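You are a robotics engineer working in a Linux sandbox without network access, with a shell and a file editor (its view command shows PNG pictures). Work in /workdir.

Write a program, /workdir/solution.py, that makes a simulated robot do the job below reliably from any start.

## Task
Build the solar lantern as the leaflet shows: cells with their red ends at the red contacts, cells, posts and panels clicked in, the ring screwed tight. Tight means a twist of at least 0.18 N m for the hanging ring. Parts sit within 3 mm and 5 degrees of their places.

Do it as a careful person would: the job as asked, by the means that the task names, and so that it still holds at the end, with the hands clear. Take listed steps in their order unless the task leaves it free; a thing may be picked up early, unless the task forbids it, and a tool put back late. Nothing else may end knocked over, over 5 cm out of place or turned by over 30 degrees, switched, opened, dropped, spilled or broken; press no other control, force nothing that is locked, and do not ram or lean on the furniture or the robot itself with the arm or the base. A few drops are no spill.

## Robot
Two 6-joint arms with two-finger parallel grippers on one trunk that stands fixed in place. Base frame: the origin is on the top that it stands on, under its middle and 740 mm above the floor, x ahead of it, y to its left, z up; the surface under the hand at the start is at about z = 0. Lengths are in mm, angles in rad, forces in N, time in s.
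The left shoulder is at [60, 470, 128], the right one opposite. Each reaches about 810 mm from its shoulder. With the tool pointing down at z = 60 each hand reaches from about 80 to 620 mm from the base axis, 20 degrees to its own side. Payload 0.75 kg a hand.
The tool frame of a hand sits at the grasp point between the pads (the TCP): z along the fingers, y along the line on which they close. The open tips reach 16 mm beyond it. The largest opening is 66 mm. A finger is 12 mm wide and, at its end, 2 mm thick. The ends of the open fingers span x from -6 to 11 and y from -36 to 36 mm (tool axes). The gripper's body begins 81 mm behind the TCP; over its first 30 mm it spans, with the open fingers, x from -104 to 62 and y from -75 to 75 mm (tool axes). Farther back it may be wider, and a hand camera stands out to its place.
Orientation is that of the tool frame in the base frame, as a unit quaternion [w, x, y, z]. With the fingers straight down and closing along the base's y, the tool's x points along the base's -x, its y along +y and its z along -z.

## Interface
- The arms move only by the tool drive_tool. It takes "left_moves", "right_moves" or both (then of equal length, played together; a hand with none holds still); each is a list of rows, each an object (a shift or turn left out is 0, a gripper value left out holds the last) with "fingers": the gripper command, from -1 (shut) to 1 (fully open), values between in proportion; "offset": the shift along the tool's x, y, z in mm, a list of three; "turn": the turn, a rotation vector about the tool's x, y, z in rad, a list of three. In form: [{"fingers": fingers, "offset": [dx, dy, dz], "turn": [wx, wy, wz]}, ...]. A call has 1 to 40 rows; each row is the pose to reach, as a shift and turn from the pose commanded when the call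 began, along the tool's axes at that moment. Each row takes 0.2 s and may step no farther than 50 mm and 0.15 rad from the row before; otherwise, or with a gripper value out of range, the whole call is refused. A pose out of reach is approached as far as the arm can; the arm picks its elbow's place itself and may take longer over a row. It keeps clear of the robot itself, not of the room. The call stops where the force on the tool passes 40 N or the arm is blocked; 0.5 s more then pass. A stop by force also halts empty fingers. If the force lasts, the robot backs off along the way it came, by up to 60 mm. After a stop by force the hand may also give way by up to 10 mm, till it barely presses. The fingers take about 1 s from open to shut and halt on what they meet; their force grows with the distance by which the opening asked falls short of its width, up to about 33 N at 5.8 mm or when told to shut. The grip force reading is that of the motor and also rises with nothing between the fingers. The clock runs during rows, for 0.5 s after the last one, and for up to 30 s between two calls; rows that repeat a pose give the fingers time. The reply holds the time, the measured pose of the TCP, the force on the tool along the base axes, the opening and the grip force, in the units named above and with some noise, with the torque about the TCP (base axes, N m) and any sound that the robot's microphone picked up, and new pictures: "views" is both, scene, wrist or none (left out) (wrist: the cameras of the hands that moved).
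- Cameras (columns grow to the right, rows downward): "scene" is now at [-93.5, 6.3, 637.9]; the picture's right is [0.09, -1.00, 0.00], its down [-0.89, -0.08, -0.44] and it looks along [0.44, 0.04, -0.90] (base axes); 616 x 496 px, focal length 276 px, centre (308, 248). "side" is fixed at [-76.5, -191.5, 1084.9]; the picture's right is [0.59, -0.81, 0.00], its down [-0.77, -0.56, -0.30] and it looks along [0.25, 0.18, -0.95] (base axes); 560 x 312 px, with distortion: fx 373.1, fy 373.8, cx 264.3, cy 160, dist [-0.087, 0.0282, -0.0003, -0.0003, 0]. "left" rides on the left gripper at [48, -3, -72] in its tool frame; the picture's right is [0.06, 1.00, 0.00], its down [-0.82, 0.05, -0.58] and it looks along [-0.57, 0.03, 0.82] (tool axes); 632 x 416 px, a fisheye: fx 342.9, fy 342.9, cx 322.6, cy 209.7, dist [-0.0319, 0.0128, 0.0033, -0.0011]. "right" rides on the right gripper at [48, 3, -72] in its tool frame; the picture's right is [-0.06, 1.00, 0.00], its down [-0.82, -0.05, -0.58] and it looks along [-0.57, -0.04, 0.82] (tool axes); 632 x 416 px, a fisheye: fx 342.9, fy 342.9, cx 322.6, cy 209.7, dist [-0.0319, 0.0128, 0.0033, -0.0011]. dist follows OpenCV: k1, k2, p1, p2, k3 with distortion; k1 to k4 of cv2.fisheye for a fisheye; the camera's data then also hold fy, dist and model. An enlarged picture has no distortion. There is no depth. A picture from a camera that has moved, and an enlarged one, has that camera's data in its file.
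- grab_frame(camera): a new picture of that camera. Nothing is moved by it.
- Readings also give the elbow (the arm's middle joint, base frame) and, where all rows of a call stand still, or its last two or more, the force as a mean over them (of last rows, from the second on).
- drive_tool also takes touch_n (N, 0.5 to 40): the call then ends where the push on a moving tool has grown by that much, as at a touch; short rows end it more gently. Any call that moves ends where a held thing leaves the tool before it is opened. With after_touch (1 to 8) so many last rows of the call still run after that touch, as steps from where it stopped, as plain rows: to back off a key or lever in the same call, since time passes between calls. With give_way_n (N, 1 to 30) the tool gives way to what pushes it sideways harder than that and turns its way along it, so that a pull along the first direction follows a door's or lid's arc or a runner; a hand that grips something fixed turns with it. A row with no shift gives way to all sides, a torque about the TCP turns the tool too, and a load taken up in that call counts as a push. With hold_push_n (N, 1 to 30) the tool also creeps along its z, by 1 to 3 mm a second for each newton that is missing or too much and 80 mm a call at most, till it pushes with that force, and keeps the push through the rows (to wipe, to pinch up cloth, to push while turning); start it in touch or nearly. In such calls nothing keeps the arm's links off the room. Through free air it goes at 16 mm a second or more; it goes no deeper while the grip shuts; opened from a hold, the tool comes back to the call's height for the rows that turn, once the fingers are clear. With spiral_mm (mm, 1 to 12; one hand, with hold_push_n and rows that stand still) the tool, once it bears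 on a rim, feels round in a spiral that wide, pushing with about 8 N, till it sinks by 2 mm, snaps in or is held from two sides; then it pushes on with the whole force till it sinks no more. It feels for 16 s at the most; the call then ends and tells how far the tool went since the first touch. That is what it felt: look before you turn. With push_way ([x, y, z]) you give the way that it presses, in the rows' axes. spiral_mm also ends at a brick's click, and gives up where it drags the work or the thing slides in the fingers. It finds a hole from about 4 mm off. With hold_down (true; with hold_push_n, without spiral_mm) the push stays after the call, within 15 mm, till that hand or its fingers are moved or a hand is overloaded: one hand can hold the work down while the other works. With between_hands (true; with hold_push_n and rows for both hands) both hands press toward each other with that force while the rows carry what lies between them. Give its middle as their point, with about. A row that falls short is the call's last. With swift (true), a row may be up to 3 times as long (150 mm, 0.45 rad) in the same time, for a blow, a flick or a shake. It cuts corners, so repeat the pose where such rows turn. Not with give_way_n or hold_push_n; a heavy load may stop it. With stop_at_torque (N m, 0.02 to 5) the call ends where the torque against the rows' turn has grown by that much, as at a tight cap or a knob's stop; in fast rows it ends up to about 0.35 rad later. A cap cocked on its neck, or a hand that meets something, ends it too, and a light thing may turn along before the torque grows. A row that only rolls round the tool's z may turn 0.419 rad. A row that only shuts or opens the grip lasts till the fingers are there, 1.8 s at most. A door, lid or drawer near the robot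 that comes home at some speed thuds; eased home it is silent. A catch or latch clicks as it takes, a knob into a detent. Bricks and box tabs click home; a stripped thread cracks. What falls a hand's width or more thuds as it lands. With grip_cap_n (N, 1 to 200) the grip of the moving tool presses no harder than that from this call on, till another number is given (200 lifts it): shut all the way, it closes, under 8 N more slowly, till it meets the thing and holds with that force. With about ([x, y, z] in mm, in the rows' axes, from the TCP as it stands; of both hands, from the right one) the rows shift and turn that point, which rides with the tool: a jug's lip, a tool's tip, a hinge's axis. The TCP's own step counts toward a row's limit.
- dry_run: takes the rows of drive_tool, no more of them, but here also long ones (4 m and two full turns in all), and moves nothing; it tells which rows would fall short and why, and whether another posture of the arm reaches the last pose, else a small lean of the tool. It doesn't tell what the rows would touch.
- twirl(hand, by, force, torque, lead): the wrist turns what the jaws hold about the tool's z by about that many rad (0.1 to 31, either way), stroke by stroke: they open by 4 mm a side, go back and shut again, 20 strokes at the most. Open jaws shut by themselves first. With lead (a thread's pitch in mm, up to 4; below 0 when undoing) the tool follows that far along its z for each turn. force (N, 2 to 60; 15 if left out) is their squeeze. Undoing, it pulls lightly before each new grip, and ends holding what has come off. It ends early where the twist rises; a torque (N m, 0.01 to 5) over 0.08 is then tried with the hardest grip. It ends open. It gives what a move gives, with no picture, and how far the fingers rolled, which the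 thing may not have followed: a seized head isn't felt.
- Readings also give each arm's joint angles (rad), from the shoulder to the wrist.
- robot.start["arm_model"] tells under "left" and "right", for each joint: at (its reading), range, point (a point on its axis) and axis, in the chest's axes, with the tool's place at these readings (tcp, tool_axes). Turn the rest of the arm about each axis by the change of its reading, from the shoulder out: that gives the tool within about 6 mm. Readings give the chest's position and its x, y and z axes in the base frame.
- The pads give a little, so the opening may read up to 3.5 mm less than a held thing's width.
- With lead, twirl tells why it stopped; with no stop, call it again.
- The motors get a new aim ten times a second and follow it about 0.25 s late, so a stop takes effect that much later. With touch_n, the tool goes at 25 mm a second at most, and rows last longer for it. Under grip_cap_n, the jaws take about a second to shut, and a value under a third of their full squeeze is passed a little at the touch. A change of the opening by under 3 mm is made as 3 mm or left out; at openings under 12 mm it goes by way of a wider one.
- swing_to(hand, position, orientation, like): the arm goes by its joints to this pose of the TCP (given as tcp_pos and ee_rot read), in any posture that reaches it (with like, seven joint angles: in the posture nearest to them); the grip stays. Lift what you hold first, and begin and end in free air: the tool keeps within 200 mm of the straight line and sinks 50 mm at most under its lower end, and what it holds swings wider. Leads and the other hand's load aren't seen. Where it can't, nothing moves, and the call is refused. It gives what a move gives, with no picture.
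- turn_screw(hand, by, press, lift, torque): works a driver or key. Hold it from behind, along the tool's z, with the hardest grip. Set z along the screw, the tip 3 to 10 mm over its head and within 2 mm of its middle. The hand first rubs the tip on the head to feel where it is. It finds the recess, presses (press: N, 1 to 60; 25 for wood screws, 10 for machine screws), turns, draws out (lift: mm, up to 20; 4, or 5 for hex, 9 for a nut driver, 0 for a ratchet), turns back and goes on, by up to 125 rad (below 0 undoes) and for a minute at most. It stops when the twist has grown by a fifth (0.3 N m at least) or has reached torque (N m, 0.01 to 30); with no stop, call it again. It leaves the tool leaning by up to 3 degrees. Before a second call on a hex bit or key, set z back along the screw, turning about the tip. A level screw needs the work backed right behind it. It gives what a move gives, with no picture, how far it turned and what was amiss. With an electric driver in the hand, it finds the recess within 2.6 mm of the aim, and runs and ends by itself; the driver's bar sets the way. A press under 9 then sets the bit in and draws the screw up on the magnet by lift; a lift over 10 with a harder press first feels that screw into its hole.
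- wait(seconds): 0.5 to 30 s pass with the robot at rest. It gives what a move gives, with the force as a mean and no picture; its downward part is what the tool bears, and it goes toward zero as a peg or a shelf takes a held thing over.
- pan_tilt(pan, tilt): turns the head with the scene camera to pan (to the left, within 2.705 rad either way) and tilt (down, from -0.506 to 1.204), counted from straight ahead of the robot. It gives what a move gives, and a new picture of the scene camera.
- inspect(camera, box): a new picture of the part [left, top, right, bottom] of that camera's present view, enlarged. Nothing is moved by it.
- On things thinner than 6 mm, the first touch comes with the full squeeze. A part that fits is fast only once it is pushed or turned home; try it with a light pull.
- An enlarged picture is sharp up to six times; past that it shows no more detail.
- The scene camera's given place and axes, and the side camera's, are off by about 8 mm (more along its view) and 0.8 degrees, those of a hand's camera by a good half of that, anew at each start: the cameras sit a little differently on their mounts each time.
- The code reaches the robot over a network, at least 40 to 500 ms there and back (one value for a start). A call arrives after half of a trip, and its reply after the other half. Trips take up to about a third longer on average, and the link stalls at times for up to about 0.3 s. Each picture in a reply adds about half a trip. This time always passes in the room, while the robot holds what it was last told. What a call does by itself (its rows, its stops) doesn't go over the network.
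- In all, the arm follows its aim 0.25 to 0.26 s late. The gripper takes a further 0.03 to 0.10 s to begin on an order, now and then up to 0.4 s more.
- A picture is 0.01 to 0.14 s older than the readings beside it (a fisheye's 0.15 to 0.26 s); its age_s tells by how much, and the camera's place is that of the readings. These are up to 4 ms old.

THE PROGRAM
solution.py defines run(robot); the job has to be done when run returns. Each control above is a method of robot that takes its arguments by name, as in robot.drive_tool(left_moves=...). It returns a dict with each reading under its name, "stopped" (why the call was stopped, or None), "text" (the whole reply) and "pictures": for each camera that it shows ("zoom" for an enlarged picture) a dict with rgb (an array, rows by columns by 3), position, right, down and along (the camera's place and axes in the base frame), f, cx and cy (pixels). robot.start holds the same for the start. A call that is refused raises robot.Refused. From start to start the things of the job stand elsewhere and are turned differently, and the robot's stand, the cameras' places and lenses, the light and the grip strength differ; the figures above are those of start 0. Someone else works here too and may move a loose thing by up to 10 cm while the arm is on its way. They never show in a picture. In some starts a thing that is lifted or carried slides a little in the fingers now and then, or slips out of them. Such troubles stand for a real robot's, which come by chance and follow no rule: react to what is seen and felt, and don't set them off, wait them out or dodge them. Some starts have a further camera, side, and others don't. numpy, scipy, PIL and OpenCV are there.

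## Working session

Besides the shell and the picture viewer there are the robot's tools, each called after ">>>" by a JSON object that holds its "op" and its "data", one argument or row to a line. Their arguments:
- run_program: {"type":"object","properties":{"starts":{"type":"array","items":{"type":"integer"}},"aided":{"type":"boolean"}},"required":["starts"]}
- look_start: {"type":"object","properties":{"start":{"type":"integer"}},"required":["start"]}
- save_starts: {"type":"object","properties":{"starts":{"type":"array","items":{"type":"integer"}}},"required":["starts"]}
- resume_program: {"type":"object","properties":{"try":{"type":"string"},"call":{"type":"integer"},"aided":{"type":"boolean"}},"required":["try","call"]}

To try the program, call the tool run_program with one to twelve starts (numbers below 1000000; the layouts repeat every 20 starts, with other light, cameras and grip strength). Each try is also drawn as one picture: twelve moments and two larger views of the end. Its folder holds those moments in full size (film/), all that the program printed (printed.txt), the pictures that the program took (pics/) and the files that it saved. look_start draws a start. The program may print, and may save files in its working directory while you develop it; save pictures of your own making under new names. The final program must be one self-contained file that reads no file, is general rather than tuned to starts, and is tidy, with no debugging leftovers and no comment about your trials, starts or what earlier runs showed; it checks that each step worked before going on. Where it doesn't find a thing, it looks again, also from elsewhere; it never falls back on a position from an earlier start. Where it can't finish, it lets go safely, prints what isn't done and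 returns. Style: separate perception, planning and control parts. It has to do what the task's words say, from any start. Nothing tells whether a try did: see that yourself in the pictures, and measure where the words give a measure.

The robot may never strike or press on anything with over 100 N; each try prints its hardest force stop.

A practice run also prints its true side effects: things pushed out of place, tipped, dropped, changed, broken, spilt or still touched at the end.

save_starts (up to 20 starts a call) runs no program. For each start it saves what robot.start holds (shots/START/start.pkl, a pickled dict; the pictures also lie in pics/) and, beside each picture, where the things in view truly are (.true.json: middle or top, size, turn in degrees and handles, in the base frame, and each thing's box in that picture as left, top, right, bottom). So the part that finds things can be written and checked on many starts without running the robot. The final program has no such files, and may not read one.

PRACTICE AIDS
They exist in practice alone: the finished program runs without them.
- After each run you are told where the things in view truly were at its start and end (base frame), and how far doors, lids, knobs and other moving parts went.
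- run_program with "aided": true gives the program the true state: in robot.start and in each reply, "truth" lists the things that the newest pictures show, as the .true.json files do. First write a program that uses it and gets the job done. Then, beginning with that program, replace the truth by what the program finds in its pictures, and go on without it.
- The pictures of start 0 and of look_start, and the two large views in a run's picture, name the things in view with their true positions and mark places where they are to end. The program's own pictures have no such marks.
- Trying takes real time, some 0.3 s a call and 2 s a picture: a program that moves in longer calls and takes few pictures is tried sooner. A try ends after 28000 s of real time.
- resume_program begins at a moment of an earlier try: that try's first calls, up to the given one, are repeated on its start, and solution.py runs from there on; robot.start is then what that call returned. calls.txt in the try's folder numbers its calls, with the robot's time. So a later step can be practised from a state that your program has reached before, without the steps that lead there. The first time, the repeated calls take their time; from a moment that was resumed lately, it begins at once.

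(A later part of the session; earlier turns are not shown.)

```bash
cd /workdir && ls && wc -l src/* && ls runs | tail -12
```

```text
base0.py
build.py
dev.py
ds
ed.py
jl.py
lg.sh
log.txt
mont.py
off.py
old
ov.py
pic.py
pics
runs
shots
solution.py
src
start0
t_a.py
t_cal.py
t_dim.py
t_f2.py
t_f3.py
t_find.py
t_finger.py
t_grip.py
t_j.py
t_l.py
t_leaf.py
t_mod.py
t_n.py
t_plan.py
t_route.py
t_tip.py
t_tr.py
t_why.py
v
x_cal.py
x_job.py
x_t.py
x_tiles.py
z_dev.py
   222 src/a_geom.py
   209 src/b_kit.py
   341 src/c_track.py
   229 src/d_find.py
   408 src/e_kin.py
   203 src/f_arm.py
   236 src/g_bench.py
   341 src/h_job.py
  2189 total
030_start21
030_start27
030_start28
030_start29
031_start21
031_start27
031_start28
031_start29
031_start34
031_start35
031_start38
031_start39
```

```bash
cd /workdir && cat src/h_job.py
```

```text
# ---------------------------------------------------------------- the job

PATIENCE = 8            # setbacks in a row before the job is given up
TIGHT = 0.29            # N m more than it takes to run the ring down
SEAL_SPRING = 0.25      # N m per rad, once the ring bears on the seal
PROBES = [np.zeros(3)] * 2 + [rot_z(a) @ [r, 0, 0] for r in (0.8, 1.5) for a in (0, 180, 90, -90)]


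class Builder:
    """Takes the leaflet's steps in turn, and picks up the thread after a setback."""

    def __init__(self, bench):
        self.bench = bench
        self.done = self.setbacks = self.probes = 0
        self.unheard = 0    # clicks that are still owed after all pressing
        self.twists = []

    def build(self):
        while self.done < len(STEPS) and self.setbacks < PATIENCE:
            try:
                if self.setbacks:
                    self.recover()
                if not self.bench.home:
                    self.bench.prepare(self.setbacks)
                self.install(*STEPS[self.done])
                self.done, self.setbacks, self.probes = self.done + 1, 0, 0
            except Setback as setback:
                print(f"Step {self.done + 1}: {setback}.")
                self.setbacks += 1

    def finish(self):
        """Set down whatever is still held, and clear the hands."""
        for hand in self.bench.hands:
            for action in (self.put_away, self.withdraw, self.bench.park):
                with contextlib.suppress(Setback):
                    action(hand)

    def recover(self):
        bench = self.bench
        for hand in bench.hands:
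            part = hand.load
            if part and (part is bench.base or (self.setbacks % 3 == 0 and part.kind.stand is not None)):
                self.put_away(hand)
            if not hand.load:
                self.withdraw(hand)
                bench.park(hand)
        if bench.home:
            bench.find_lantern()
            if not any(hand.load for hand in bench.hands):
                bench.survey()

    def withdraw(self, hand):
        """Back an empty hand away from whatever it is close to."""
        arm = self.bench.arms[hand]
        if not hand.load and self.bench.room(hand).clearance(hand.pieces(hand.tool.pose)) < 12:
            arm.jaws(hand.width + 6)
            with contextlib.suppress(Setback):
                arm.slide(backed(hand.tool.pose, 30))

    def put_away(self, hand):
        """Set a held part down on the bare work top."""
        bench, part = self.bench, hand.load
        if part is bench.base:
            self.set_down(hand, flat(*part.pose.p[:2], BASE.rest, part.pose.yaw))
        elif part:
            self.draw_out(hand)
            place = plan_rest(hand, bench.room(hand), bare_spots(part.kind, bench.surroundings(part) + bench.trays))
            if place:
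                self.carry(hand, place)

    def install(self, kind, seat):
        bench = self.bench
        part = bench.seated(kind, seat)
        if not part:
            hand = next((hand for hand in bench.hands if hand.load), None) or self.fetch(kind, seat)
            part = hand.load
            self.fasten(hand, self.insert(hand, seat))
        elif kind is RING and not self.tight():
            self.fasten(self.regrip(part), part.local)
        self.secure(part)

    def stand_lantern(self):
        """Set the lantern where both hands reach it with ease."""
        bench, base = self.bench, self.bench.base
        stand = plan_stand(base, bench.home, bench.surroundings(base) + bench.trays)
        if gap(stand, base.pose)[0] < 12 or bench.lantern([ROOF]):
            return
        hand = min(bench.hands, key=lambda hand: np.linalg.norm(hand.foot - base.pose.p))
        grasp = plan_grasp(hand, Room([b for b in bench.fixtures + bench.parts if b is not base]), base, BASE.grips, stand, 0)
        if grasp:
            self.grasp(base, grasp)
            arm = bench.arms[hand]
            arm.slide(hand.tool.pose.raised(9), free=False)
            arm.slide(stand.raised(9) @ hand.grip, 6.0, free=False)
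            self.set_down(hand, stand)
            views = [bench.look(hand, corners_of([base])), bench.scene.view(corners_of([base]))]
            bench.fit_lantern([(view, bench.lantern()) for view in views], 6.0, {})

    def fetch(self, kind, seat):
        """Take up a part, in a grip that serves to fit it. Returns the hand."""
        bench = self.bench
        self.stand_lantern()
        if not bench.loose(kind):
            bench.search(kind)
        part = min(bench.loose(kind), key=lambda part: abs(part.pose.p[1]))
        room, place = Room(bench.surroundings(part)), bench.base.pose @ seat
        grasp = plan_fitting(bench.hands, room, part, place)
        if not grasp:
            detour = plan_detour(bench.hands, room, part, place, bare_spots(part.kind, bench.surroundings(part) + bench.trays))
            if detour:
                self.take(part, detour)
                self.carry(detour.hand, detour.put)
                grasp = plan_fitting(bench.hands, room, part, place)
        if not grasp:
            raise Setback(f"there is no way to take the {kind.name} to its seat")
        self.take(part, grasp)
        return grasp.hand

    def regrip(self, part):
        """Take hold of a part where it sits. Returns the hand."""
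        bench = self.bench
        grasp = plan_fitting(bench.hands, Room(bench.surroundings(part)), part, part.pose)
        if not grasp:
            raise Setback(f"there is no way to take hold of the {part.kind.name}")
        self.grasp(part, grasp)
        return grasp.hand

    def grasp(self, part, grasp):
        bench, hand, kind = self.bench, grasp.hand, part.kind
        arm = bench.arms[hand]
        bench.make_way(hand)
        part.local = part.local @ grasp.take
        for _ in range(3):
            arm.travel(bench.room(hand), backed(part.pose @ grasp.grip, 45))
            arm.jaws(WIDEST)
            if bench.locate(hand, part) < 10:
                break
        if ease(hand, Room(bench.surroundings(part)), taking(kind, part.pose @ grasp.grip), 2.0) < 0:
            raise Setback(f"the {kind.name} can't be taken as planned")
        arm.jaws(kind.width + 12)
        goal = part.pose @ grasp.grip
        arm.slide(backed(goal, 20))
        arm.settle(goal, FINGERTIP)
        grip = grasp.grip.nudged(goal.twist_to(hand.tool.pose) * [1, 0, 1, 0, 1, 0])
        if not max(kind.width - 5, 0.5) < arm.jaws(0) < kind.width + 2:
            raise Setback(f"the grip missed the {kind.name}")
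        hand.load, hand.pinch.local = part, PINCH
        part.parent, part.local = hand.pinch, PINCH.inv() @ grip.inv()

    def take(self, part, grasp):
        self.grasp(part, grasp)
        for pose in way_out(grasp.hand, part):
            self.bench.arms[grasp.hand].slide(pose)
        self.draw_out(grasp.hand)
        self.bench.check_grip(grasp.hand)

    def draw_out(self, hand):
        """Lift a held part straight up till it is clear of everything."""
        rise = headroom(self.bench.room(hand), hand.load)
        if rise:
            self.bench.arms[hand].slide(hand.tool.pose.raised(rise), free=False)

    def carry(self, hand, place):
        self.bench.arms[hand].travel(self.bench.room(hand), place.raised(10) @ hand.grip)
        self.set_down(hand, place)

    def set_down(self, hand, place):
        arm = self.bench.arms[hand]
        arm.slide(place.raised(3) @ hand.grip, free=False)
        arm.slide(place.raised(-3) @ hand.grip, free=False)
        arm.relax()
        pose = hand.load.pose
        self.let_go(hand, None, flat(*pose.p[:2], place.p[2], pose.yaw))

    def let_go(self, hand, parent, local):
        arm, part = self.bench.arms[hand], hand.load
        arm.jaws(part.kind.width + (SLACK if part.kind.width > 10 else 8))
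        hand.load, part.parent, part.local = None, parent, local
        arm.slide(backed(hand.tool.pose, 40))
        arm.jaws(part.kind.width + 25)

    def insert(self, hand, seat):
        """Bring the held part down into its seat. Returns the seat, turned as the part lies in it."""
        bench, kind = self.bench, hand.load.kind
        self.draw_out(hand)
        place = plan_approach(hand, bench.room(hand), bench.base.pose @ seat)
        if not place:
            raise Setback(f"the {kind.name} can't be fitted as it is held")
        seat = bench.base.pose.inv() @ place
        bench.arms[hand].travel(bench.room(hand), self.over(hand, seat, kind.entry + kind.hover))
        bench.check_grip(hand)
        bench.sight(hand, 3.0, grip_too=True)
        if not any(self.enter(hand, seat) for _ in range(3)):
            raise Setback(f"the {kind.name} doesn't enter")
        if not any(self.lower(hand, seat) for _ in range(3)):
            raise Setback(f"the {kind.name} doesn't go home")
        return seat

    def over(self, hand, seat, height):
        """The tool's pose that holds its part so high over a seat."""
        return (self.bench.base.pose @ seat).raised(height) @ hand.grip

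    def height(self, hand, seat):
        """How high the held part is over a seat."""
        return hand.load.pose.p[2] - (self.bench.base.pose @ seat).p[2]

    def enter(self, hand, seat):
        """Aim the held part just over where it meets the lantern, and dip it. Returns whether it went in."""
        arm, entry, point = self.bench.arms[hand], hand.load.kind.entry, hand.grip.inv().p
        probe, self.probes = PROBES[self.probes % len(PROBES)], self.probes + 1
        arm.settle(self.over(hand, seat, entry + 3), point)
        for _ in range(3):
            self.bench.sight(hand, 1.0)
            if arm.trim(self.over(hand, seat, entry).shifted(probe), point) < 0.6:
                break
        arm.dip(self.height(hand, seat) - max(entry - 5, -3), point)
        if hand.load.kind is PANEL:
            return True
        if self.height(hand, seat) > entry - 4.5:
            arm.press(3, point)
        if self.height(hand, seat) < entry - 3:
            return True
        arm.dip(self.height(hand, seat) - entry - 4, point)
        return False

    def lower(self, hand, seat):
        """Take a part that has entered down to its seat. Returns whether it got there."""
        arm, kind = self.bench.arms[hand], hand.load.kind
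        # A pane is let go just short of its seat, since pushing it there would lever the posts.
        last = 4 if kind in (WIDE_PANE, NARROW_PANE) else -3
        stages = [kind.entry - depth for depth in (12, 35, 70) if 20 < kind.entry - depth < self.height(hand, seat)]
        for height in stages + [10] * (kind.entry > 15):
            arm.slide(self.over(hand, seat, height), free=False)
            if self.height(hand, seat) > height + 6:
                raise Setback(f"the {kind.name} sticks")
        if kind in (DECK, ROOF):
            self.bench.sight(hand, 1.5)
        arm.slide(self.over(hand, seat, last), free=False)
        self.bench.sight(hand, 1.5)
        arm.relax()
        return self.height(hand, seat) < max(last, 0) + (4 if kind.click or last > 0 else 2.5)

    def fasten(self, hand, seat):
        """Click or screw the held part in, as it needs, and let go of it."""
        bench, part = self.bench, hand.load
        try:
            if part.kind is RING:
                self.screw(hand)
            elif part.kind in (CELL, POST):
                self.press_home(hand, hand.grip.inv().p, part.kind.click, self.clicks_due() + 1)
        finally:
            if hand.load:
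                pose = bench.base.pose.inv() @ part.pose
                self.let_go(hand, bench.base, flat(0, 0, pose.p[2], pose.yaw) if part.kind is RING else seat)

    def clicks_due(self):
        return sum(part.kind.click > 0 for part in self.bench.lantern()) - self.unheard

    def press_home(self, hand, point, hardest, clicks):
        """Press ever harder till the count of clicks is reached."""
        arm, start = self.bench.arms[hand], hand.tool.pose(point)
        for force in np.arange(6, hardest + 1, 4):
            drift = (hand.tool.pose(point) - start)[:2]
            if self.bench.link.clicks >= clicks or np.linalg.norm(drift) > 4:
                break
            arm.press(force, point, -1.5 * drift)
        arm.relax()

    def secure(self, latest):
        """If a click is owed, press on the fits till it is heard; the part that was put in last comes first."""
        bench, link = self.bench, self.bench.link
        fits = [part for part in bench.lantern() if part is latest and part.kind.click or part.kind is POST]
        for part in sorted(fits, key=lambda part: np.linalg.norm(part.centre - latest.centre)):
            if link.clicks < self.clicks_due():
                self.push(part)
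        if link.clicks < self.clicks_due() and latest.kind.click and self.setbacks < 4:
            latest.attach(None)
            raise Setback(f"the {latest.kind.name} doesn't click")
        self.unheard += self.clicks_due() - link.clicks

    def push(self, part):
        """Press on a part, or on what covers it, with the shut fingertips."""
        bench = self.bench
        above = part.centre * [1, 1, 0] + [0, 0, 300]
        point = above - [0, 0, min(cast(bench.lantern(), above + [dx, 0, 0], np.array([[0, 0, -1.0]]))[0][0] for dx in (0, 2))]
        for hand in sorted(bench.hands, key=lambda hand: np.linalg.norm(hand.tool.pose.p - point)):
            arm = bench.arms[hand]
            bench.make_way(hand)
            arm.jaws(0)
            pose = plan_push(hand, bench.room(hand), point)
            if pose:
                arm.travel(bench.room(hand), pose.raised(20))
                arm.settle(pose.raised(5), FINGERTIP)
                arm.slide(pose.raised(-2), free=False)
                self.press_home(hand, FINGERTIP, part.kind.click, bench.link.clicks + 1)
                arm.slide(hand.tool.pose.raised(25))
                return

    def rise(self):
        """By how much the ring's twist has grown over what it takes to run it down."""
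        return self.twists[-1] - np.median(self.twists) if self.twists else 0.0

    def tight(self):
        return self.rise() > TIGHT

    def screw(self, hand):
        """Run the ring down, half a turn to a stroke, and tighten it while pressing the lantern to the work top."""
        arm, point = self.bench.arms[hand], hand.grip.inv().p
        turned = bearing = pressed = 0.0
        while not self.tight():
            if turned > 9 * 2 * np.pi or bearing > 2.4:
                raise Setback("the ring doesn't get tight")
            if arm.roll_left() < 0.1:
                arm.relax()
                arm.jaws(50)
                arm.roll(-np.pi)
                arm.jaws(0)
                pressed = 0.0
            force = 12 + 4 * min(self.setbacks, 3) if self.rise() > 0.08 else 4
            if force > pressed:
                arm.press(force, point)
                pressed = force
            step = min(arm.roll_left(), np.clip((TIGHT + 0.02 - self.rise()) / SEAL_SPRING, 0.1, 0.8))
            self.twists.append(arm.roll(step, pause=5))
            turned, bearing = turned + step, (bearing + step) * (self.rise() > 0.12)
        arm.relax()


def run(robot):
    builder = Builder(Bench(robot))
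    builder.build()
    builder.finish()
    undone = [kind.name for kind, _ in STEPS[builder.done:]]
    if undone:
        print("Not done: " + ", ".join(undone) + ".")
    if builder.unheard > 0:
        print(f"{builder.unheard} of the click fits did not take.")
    if not undone and builder.unheard <= 0:
        print("The lantern is built.")
```

```bash
cd /workdir && cat src/g_bench.py src/f_arm.py
```

```text
# ---------------------------------------------------------------- the bench: what stands where

HEAD_POSES = [(0, 1.15), (0.15, 1.05), (-0.15, 1.2)]
# Camera's side (from the direction of reach), tilt and distance of the looks that calibrate an arm.
CALIBRATION_LOOKS = [(180, 0, 300), (140, 25, 280), (90, 15, 250), (50, -20, 260), (-20, -45, 240), (-70, -15, 250),
                     (-110, 20, 250), (-170, 30, 250)]
IN_GRIP = np.r_[1.5, 0.4, 1.5, np.radians([1.0, 2.5, 1.5])]
SLID_IN_GRIP = np.r_[5, 0.4, 5, np.radians([1.0, 10, 3])]
SCENE_PLAY = spread(0.7, 1, 0.02, 0.03)     # how far the scene camera may disagree with a hand's
SURE = 0.45     # the share of an outline that a picture has to bear out


class Bench:
    """The robot's knowledge of the work top, and the looks that keep it true."""

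    def __init__(self, robot):
        self.link = Link(robot)
        self.hands = self.link.hands
        self.arms = {hand: Arm(self.link, hand) for hand in self.hands}
        self.eyes = {hand: Camera(self.link, hand.side, hand.camera) for hand in self.hands}
        self.fixtures = [Body(foot_shape(), Pose(hand.foot)) for hand in self.hands] + [Body(mast_shape(), flat(22, 0))]
        self.scene = self.calibration = self.base = self.home = None
        self.parts, self.trays = [], []

    def everything(self):
        return self.fixtures + self.parts + [body for hand in self.hands for body in hand.bodies]

    def lantern(self, kinds=None):
        return [part for part in self.parts if self.base in part.chain() and (kinds is None or part.kind in kinds)]

    def loose(self, kind=None):
        return [part for part in self.parts if part.parent is None and part is not self.base and kind in (None, part.kind)]

    def seated(self, kind, seat):
        """The part that sits in a seat, or None."""
        return next((part for part in self.lantern([kind]) if np.linalg.norm((part.local.p - seat.p)[:2]) < 1), None)

    def missing(self):
        """The kinds of the parts that are yet to be found."""
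        missing = [kind for kind, _ in STEPS]
        for part in self.parts:
            if part.kind in missing:
                missing.remove(part.kind)
        return missing

    def surroundings(self, part):
        """All that stands on the work top, but for one part and what it bears."""
        return [body for body in self.fixtures + self.parts if part not in body.chain()]

    def room(self, hand):
        return Room([body for body in self.everything() if hand.tool not in body.chain()])

    def park(self, hand):
        place = hand.foot * [0, 0.9, 0] + [340, 0, 240]
        if np.linalg.norm(hand.tool.pose.p - place) > 40:
            self.arms[hand].travel(self.room(hand), Pose(place, hand_down(hand.azimuth(place) + 180)))

    def make_way(self, hand):
        for other in self.hands:
            if other is not hand:
                self.park(other)

    def look(self, hand, points=None, margin=12):
        """A picture by a hand's camera, once the arm has come to rest."""
        self.link.call("wait", seconds=0.5)
        return self.eyes[hand].view(points, margin)

    def tiles(self):
        """Enlarged pictures by the scene camera that cover the work top."""
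        return [self.scene.view(np.vstack([oblong((-30, 340), (y - 170, y + 170), z) for z in (0, 100)]), 0)
                for y in (-250, 0, 250)]

    def prepare(self, attempt):
        """Calibrate the cameras and the arms on the larger parts, and find the rest."""
        self.make_way(None)
        pan, tilt = HEAD_POSES[attempt % len(HEAD_POSES)]
        picture = self.link.call("pan_tilt", pan=pan, tilt=tilt)["pictures"]["scene"]
        self.scene = Camera(self.link, "scene", Body(local=camera_pose(picture)))
        self.calibration = Calibration(self.hands, self.scene.body)
        self.parts, self.fixtures = [], self.fixtures[:3]
        self.scene.balance([200, 0, 0], self.everything())
        self.parts = find_parts(self.tiles(), [BASE, DECK, ROOF], self.everything(), doubt=12)
        self.base = next((part for part in self.parts if part.kind is BASE), None)
        if not self.base:
            raise Setback("the base is not in sight")
        for part in self.parts:
            self.calibration.add(None, self.scene.view(corners_of([part])), part, self.everything())
        self.calibration.solve()
        leaflet = find_parts([self.scene.view()], [LEAFLET], self.everything(), doubt=4)
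        if not leaflet and attempt < len(HEAD_POSES):
            raise Setback("the leaflet is not in sight")
        self.fixtures += leaflet
        for hand in self.hands:
            self.calibrate(hand)
        tiles = self.tiles()
        for part in self.parts:
            if not self.still_there(tiles, part):
                raise Setback(f"the {part.kind.name} moved while the arms were calibrated")
        self.parts += find_parts(tiles, self.missing(), self.everything())
        sides = [[part for part in self.loose() if part.pose.p[1] * side > 0] for side in SIDES]
        self.trays = [tray_under(parts) for parts in sides if parts]
        self.home = self.base.pose

    def calibrate(self, hand):
        Fit({hand.camera: spread(4, 4, 0.3, 0.3)}, hand.bodies).acquire(self.look(hand), hand.fingers, 40, play=3)
        self.calibration.add_fingers(hand)
        for look in CALIBRATION_LOOKS:
            self.take_bearing(hand, self.base, *look)
        for part in self.loose():
            if abs(part.pose.p[1] - hand.foot[1]) < 350:
                self.take_bearing(hand, part, -150, -10, 220)
        self.park(hand)
        misses = [miss for s, miss in zip(self.calibration.sightings, self.calibration.solve()) if s.hand is hand]
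        if len(misses) < 5 or np.median(misses) > 3:
            raise Setback(f"the {hand.side} arm's sightings don't agree")

    def take_bearing(self, hand, landmark, yaw, tilt, distance):
        """Add a hand's look at a landmark to the calibration, if the hand can get there."""
        point = landmark.pose([0, 0, 45])
        route = plan_route(hand, self.room(hand), gaze(hand, point, hand.azimuth(point) + yaw, tilt, distance))
        if not route:
            return
        self.arms[hand].go(route)
        known = sum(s.hand is hand for s in self.calibration.sightings)
        if known == 0:
            self.eyes[hand].balance(point, self.everything())
        placed = landmark.local
        if known < 3:
            Fit({hand.tool: spread(25, 25, 4, 4)}, self.everything()).acquire(self.look(hand), [landmark], 110)
            landmark.place(hand.pose_at(hand.q) @ hand.tool.pose.inv() @ landmark.pose)
            hand.update(hand.q, hand.width)
        view = self.look(hand, corners_of([landmark]), 20)
        fit = Fit({landmark: spread(4, 4, 0.7, 1)}, self.everything()).refine([(view, [landmark])], 4.0)
        if fit.support()[0] > SURE:
            self.calibration.add(hand, view, landmark, self.everything())
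        landmark.local = placed
        self.calibration.solve()

    def track(self, views, bodies, frame, near, far, reach, variants=()):
        """Fit a frame near where it is believed to be, or up to reach mm off if that suits the pictures clearly better.

        Returns how well the first picture bears it out."""
        searches = [(near, ())] + [(far, (view, bodies, reach * view.scale(bodies[0]), variants, 2)) for view in views]
        searches.append((near, (views[0], bodies, 6 * views[0].scale(bodies[0]), (), 2, 1.2)))
        best, share, found = -1.0, 0.0, frame.local
        for deviations, search in searches:
            fit = Fit({frame: deviations, self.scene.body: SCENE_PLAY}, self.everything())
            if search:
                fit.acquire(*search)
            fit.refine([(view, bodies) for view in views], 1.0 if search else 1.7 * near[:3].max())
            merit = sum(fit.merit(view) for view in views)
            if merit > best + 0.06 and not (search and fit.strain() > 3.5):
                best, share, found = merit, fit.support(view=views[0])[0], frame.local
            fit.restore(fit.priors)
            if share > 0.93:
                break
        frame.local = found
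        return share

    def watch(self, hand, part, margin):
        """Pictures of a part by a hand's camera and by the scene camera."""
        return [self.look(hand, corners_of([part]), margin), self.scene.view(corners_of([part]), 15)]

    def locate(self, hand, part):
        """Fit a part that the hand is about to take. Returns how far off it was."""
        believed = part.local
        near, far = standing(part, 2.4, 0.4, 4), standing(part, 12, 4, 12)
        if self.track(self.watch(hand, part, 35), [part], part, near, far, 20) < 0.55:
            part.local = believed
            raise Setback(f"the {part.kind.name} is not where it was seen")
        return gap(believed, part.local)[0]

    def check_grip(self, hand):
        """Fit the part in a hand."""
        believed = hand.pinch.local
        swings = [(hand.pinch, np.radians([0, 0, 0, 0, angle, 0])) for angle in (-14, -7, 7, 14)]
        if self.track(self.watch(hand, hand.load, 30), [hand.load], hand.pinch, IN_GRIP, SLID_IN_GRIP, 10, swings) < 0.35:
            hand.pinch.local = believed
            raise Setback(f"the {hand.load.kind.name} is not seen in the fingers")

    def sight(self, hand, play, grip_too=False):
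        """Fit the lantern under the part that a hand holds, by that hand's camera and the scene camera."""
        marks = self.lantern(hand.load.kind.marks)
        bodies = marks + [hand.load]
        points = corners_of(bodies)
        near = points[np.linalg.norm(points - hand.load.pose.p, axis=1) < 70]
        sights = [(self.look(hand, near, 25), bodies if grip_too else marks), (self.scene.view(points), bodies)]
        self.fit_lantern(sights, play, {hand.pinch: IN_GRIP / 2} if grip_too else {})

    def fit_lantern(self, sights, play, free):
        """Fit the lantern, along with other free frames."""
        self.base.local, mount = flat(*self.base.pose.p[:2], BASE.rest, self.base.pose.yaw), self.scene.body.local
        frames = {self.base: spread(play, 0.5, 0.15, play / 2), self.scene.body: SCENE_PLAY, **free}
        fit = Fit(frames, self.everything()).refine(sights, play)
        if fit.support(self.lantern())[0] < SURE:
            fit.restore(fit.priors)
            raise Setback("the lantern is not where it was seen")
        self.scene.body.local = mount

    def find_lantern(self):
        """Fit the lantern by the scene camera, though it may have been shifted or turned."""
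        bodies, believed = self.lantern(), self.base.local
        view = self.scene.view(corners_of(bodies), 50)
        turned = yaw_variants(self.base, range(-40, 41, 10))
        if self.track([view], bodies, self.base, spread(2.4, 0.5, 0.15, 2), spread(70, 0.5, 0.15, 25), 115, turned) < SURE:
            self.base.local = believed
            raise Setback("the lantern is not in sight")

    def still_there(self, tiles, part):
        placed = part.local
        there = confirm(facing(tiles, part), part, self.everything()) > 0.35 and gap(placed, part.local)[0] < 5
        part.local = placed
        return there

    def survey(self):
        """Find the loose parts that have gone astray."""
        tiles = self.tiles()
        astray = [part for part in self.loose() if not self.still_there(tiles, part)]
        self.parts = [part for part in self.parts if part not in astray]
        self.parts += find_parts(tiles, self.missing(), self.everything())

    def search(self, kind):
        """Look over the work top with the hands' cameras till a loose part of this kind is found."""
        for hand in self.hands:
            self.make_way(hand)
            for x, share in itertools.product((230, 80), (0.7, 0.4, 0.1)):
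                point = np.array([x, share * hand.foot[1], 0])
                route = plan_route(hand, self.room(hand), gaze(hand, point, hand.azimuth(point) + 180, 0, 290))
                if route:
                    self.arms[hand].go(route)
                    self.parts += find_parts([self.look(hand)], [kind], self.everything())
                if self.loose(kind):
                    return
        raise Setback(f"no {kind.name} is to be found")


# ---------------------------------------------------------------- control

STIFFNESS = np.array([43.0, 265.0, 227.0, 78.0, 37.0, 17.0])    # N m per rad
DRAG = np.array([4.5, 0.3, 0.3, 2.0, 1.3, 3.7]) / 1000          # rad of lag from friction without load
NOTCH = 0.0008                                                  # half a step of a motor, in rad


class Setback(Exception):
    """Something did not go as planned."""


class Link:
    """Calls the robot, and keeps the hands' models abreast of its readings."""

    def __init__(self, robot):
        self.robot = robot
        self.hands = [Hand(side, robot.start) for side in ("left", "right")]
        self.clicks = 0     # how many click fits have been heard to take, less those heard to let go
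        self.reply = robot.start

    def call(self, name, **arguments):
        try:
            reply = getattr(self.robot, name)(**arguments)
        except self.robot.Refused as refusal:
            raise Setback(f"{name} was refused: {refusal}") from refusal
        sounds = " ".join(line for line in reply["text"].splitlines() if line.startswith("heard"))
        self.clicks += sounds.count("snap") - sounds.count("pop")
        if "left_tcp_pos" in reply:
            self.reply = reply
            for hand in self.hands:
                angles = np.array(reply[f"{hand.side}_joint angles"])[JOINTS]
                hand.update(hand.chain.sharpened(angles, reply[f"{hand.side}_tcp_pos"]), reply[f"{hand.side}_grip_width"])
        return reply


class Arm:
    """Drives one soft arm, aiming each joint ahead of its goal by what weight and friction cost it."""

    def __init__(self, link, hand):
        self.link, self.hand, self.chain = link, hand, hand.chain
        self.way = np.ones(6)
        self.bias = np.zeros((2, 6))
        self.aim = hand.q - self.chain.weight(hand.q) / STIFFNESS
        self.in_step, self.idle = False, np.zeros(6, bool)

    def lag(self, q, way):
        sag = self.chain.weight(q) / STIFFNESS
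        return sag - way * (DRAG + 0.56 * np.abs(sag)) + np.where(way > 0, *self.bias)

    def neutral(self):
        """The aim at which friction alone holds each joint where it is."""
        return self.hand.q - self.chain.weight(self.hand.q) / STIFFNESS - self.bias.mean(0)

    def learn(self, miss, gain):
        """Correct the lag, for the way each joint went last, by how far it has come to rest beyond its goal."""
        self.bias = np.clip(self.bias + gain * np.clip(miss, -0.008, 0.008) * [self.way > 0, self.way < 0], -0.02, 0.02)

    def drive(self, step, push=0.0):
        """The aim that moves some joints by a step, or pushes on with them, and leaves the others at rest."""
        moving = np.abs(step + push) > NOTCH / 2
        self.way = np.where(moving, np.sign(step + push), self.way)
        q = self.hand.q + step
        resting, self.idle = np.where(self.idle, self.aim, self.neutral()), ~moving
        return np.where(moving, q - self.lag(q, self.way) + push, resting)

    def synchronise(self):
        """After a stop the commanded pose is uncertain; in free air, command it outright."""
        if not self.in_step:
            self.in_step, aim = True, self.neutral()
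            pose = self.chain.pose(aim)
            *xyz, w = Rotation.from_matrix(pose.R).as_quat().tolist()
            like = np.insert(aim, 2, 0.0).tolist()
            self.link.call("swing_to", hand=self.hand.side, position=pose.p.tolist(), orientation=[w, *xyz], like=like)
            self.aim = aim

    def send(self, aims):
        """Play a list of joint aims, one a row."""
        while aims:
            origin, rows = self.chain.pose(self.aim), []
            for aim in aims[:40]:
                twist = origin.twist_to(self.chain.pose(aim))
                if np.linalg.norm(twist[3:]) > 2.9:
                    break
                rows.append({"offset": twist[:3].tolist(), "turn": twist[3:].tolist()})
            reply = self.link.call("drive_tool", **{f"{self.hand.side}_moves": rows})
            self.aim, aims = aims[len(rows) - 1], aims[len(rows):]
            stopped, load = reply["stopped"], self.hand.load
            if stopped:
                self.aim, self.in_step = self.hand.q, False
            if load and ("left the tool" in (stopped or "") or self.hand.width < max(load.kind.width - 5.5, 0.5)):
                self.hand.drop()
                raise Setback(f"the {load.kind.name} slipped out of the fingers")
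            if stopped:
                raise Setback(f"the arm was {stopped}")

    def spaced(self, aims, pace):
        """Fill in aims so that no step is longer than pace."""
        filled = [self.aim]
        for aim in aims:
            count = int(stride(self.chain.pose(filled[-1]), self.chain.pose(aim)) / pace) + 1
            filled += list(np.linspace(filled[-1], aim, count + 1)[1:])
        return filled[1:]

    def follow(self, path, pace, free=True):
        """Go along a list of postures, easing in and out. In free air the misses teach the lag."""
        poses = [self.chain.pose(q) for q in path]
        lengths = np.cumsum([0] + [stride(a, b) + 1e-6 for a, b in zip(poses, poses[1:])])
        marks, step = [0.0], 0.0
        while marks[-1] < lengths[-1]:
            step = min(pace, 2 * step + 4, 0.45 * (lengths[-1] - marks[-1]) + 0.8)
            marks.append(marks[-1] + step)
        postures = np.array([np.interp(marks[1:], lengths, angles) for angles in np.transpose(path)]).T
        sent, driven, aims = self.hand.q, np.zeros(6, bool), [self.neutral()]
        for q in postures:
            moving = (np.abs(q - sent) > NOTCH) | (driven & ((q - sent) * self.way > 0))
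            self.way = np.where(moving, np.sign(q - sent), self.way)
            sent, driven = np.where(moving, q, sent), driven | moving
            aims.append(np.where(moving, q - self.lag(q, self.way), aims[-1]))
        self.idle = ~driven
        self.send(self.spaced(aims[1:], 29.0) + aims[-1:])
        if free:
            self.learn((self.hand.q - sent) * driven, 0.35)

    def slide(self, goal, pace=10.0, free=True):
        """Move the tool straight to a pose."""
        self.synchronise()
        path = straight(self.hand, self.hand.q, goal)
        if path is None or self.hand.leeway(path[-1]) < -0.05:
            raise Setback("a pose is out of reach")
        self.follow(path, pace, free)

    def travel(self, room, goal):
        self.synchronise()
        route = plan_route(self.hand, room, goal)
        if route is None:
            raise Setback("there is no free route")
        self.go(route)

    def go(self, route):
        self.synchronise()
        self.follow(route, 20.0 if self.hand.load else 26.0)

    def settle(self, goal, point, tolerance=1.3):
        """Bring the tool to a pose, judged at a point that is given in its frame."""
        for _ in range(3):
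            if np.linalg.norm(self.hand.tool.pose(point) - goal(point)) < tolerance and gap(self.hand.tool.pose, goal)[1] < 0.7:
                break
            self.slide(goal)

    def motion(self, point):
        """How a point, given in the tool's frame, shifts and turns with each joint."""
        return self.chain.jacobian(self.hand.q + self.hand.offsets, self.hand.tool.pose(point))

    def nudge(self, step):
        """One short move of some joints."""
        aim = self.drive(step)
        self.send(self.spaced([aim], 8.0) + [aim])

    def trim(self, goal, point, tolerance=0.25):
        """Aim with the wrist's finer steps, so that a dip takes the point to its goal. Returns how far it shifted."""
        start, tried = self.hand.tool.pose(point), np.zeros(6, bool)
        for attempt in range(10):
            pose, J = self.hand.tool.pose, self.motion(point)
            miss = np.r_[goal(point) - pose(point), rotvec(goal.R @ pose.R.T)[2]]
            step = np.r_[0, 0, 0, np.linalg.solve(J[[0, 1, 2, 5]][:, [1, 3, 4, 5]], miss)[1:]]
            self.learn(-step * tried, 0.6)
            tried = np.abs(step) * [*np.linalg.norm(J[:2, :5], axis=0), 45] > tolerance + 0.04 * attempt
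            if not tried.any():
                break
            self.nudge(np.clip(step * tried, -0.03, 0.03))
        return np.linalg.norm(self.hand.tool.pose(point) - start)

    def dip(self, depth, point):
        """Lower a point by the shoulder alone, which takes it along a path that can be foreseen."""
        self.nudge(-np.eye(6)[1] * depth / self.motion(point)[2, 1])

    def press(self, force, point, sideways=(0, 0)):
        """Push down at a point, given in the tool's frame, and keep pushing."""
        push = np.r_[sideways, -force] @ self.motion(point)[:3] / 1000 / STIFFNESS
        aim = self.drive(np.zeros(6), push * (np.abs(push) > NOTCH))
        self.send(self.spaced([aim], 3.0) + [aim] * 2)

    def relax(self):
        """Take the force off the tool without moving it."""
        self.idle = np.ones(6, bool)
        self.send(self.spaced([self.neutral()], 6.0))

    def roll_left(self):
        """How much farther the tool can turn about its own axis."""
        return self.chain.limits[5, 1] - 0.2 - self.chain.handedness * self.hand.q[5]

    def roll(self, angle, pause=0):
        """Turn the tool about its own axis. Returns the twist on it, read after a pause of so many rows."""
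        aim = self.aim + np.eye(6)[5] * angle * self.chain.handedness
        self.send(self.spaced([aim], 50.0) + [aim] * pause)
        return -self.hand.tool.pose.R[:, 2] @ self.link.reply[f"{self.hand.side}_torque"]

    def jaws(self, width):
        command = float(np.clip(2 * width / WIDEST - 1, -1, 1))
        self.link.call("drive_tool", **{f"{self.hand.side}_moves": [{"fingers": command}]})
        return self.hand.width
```

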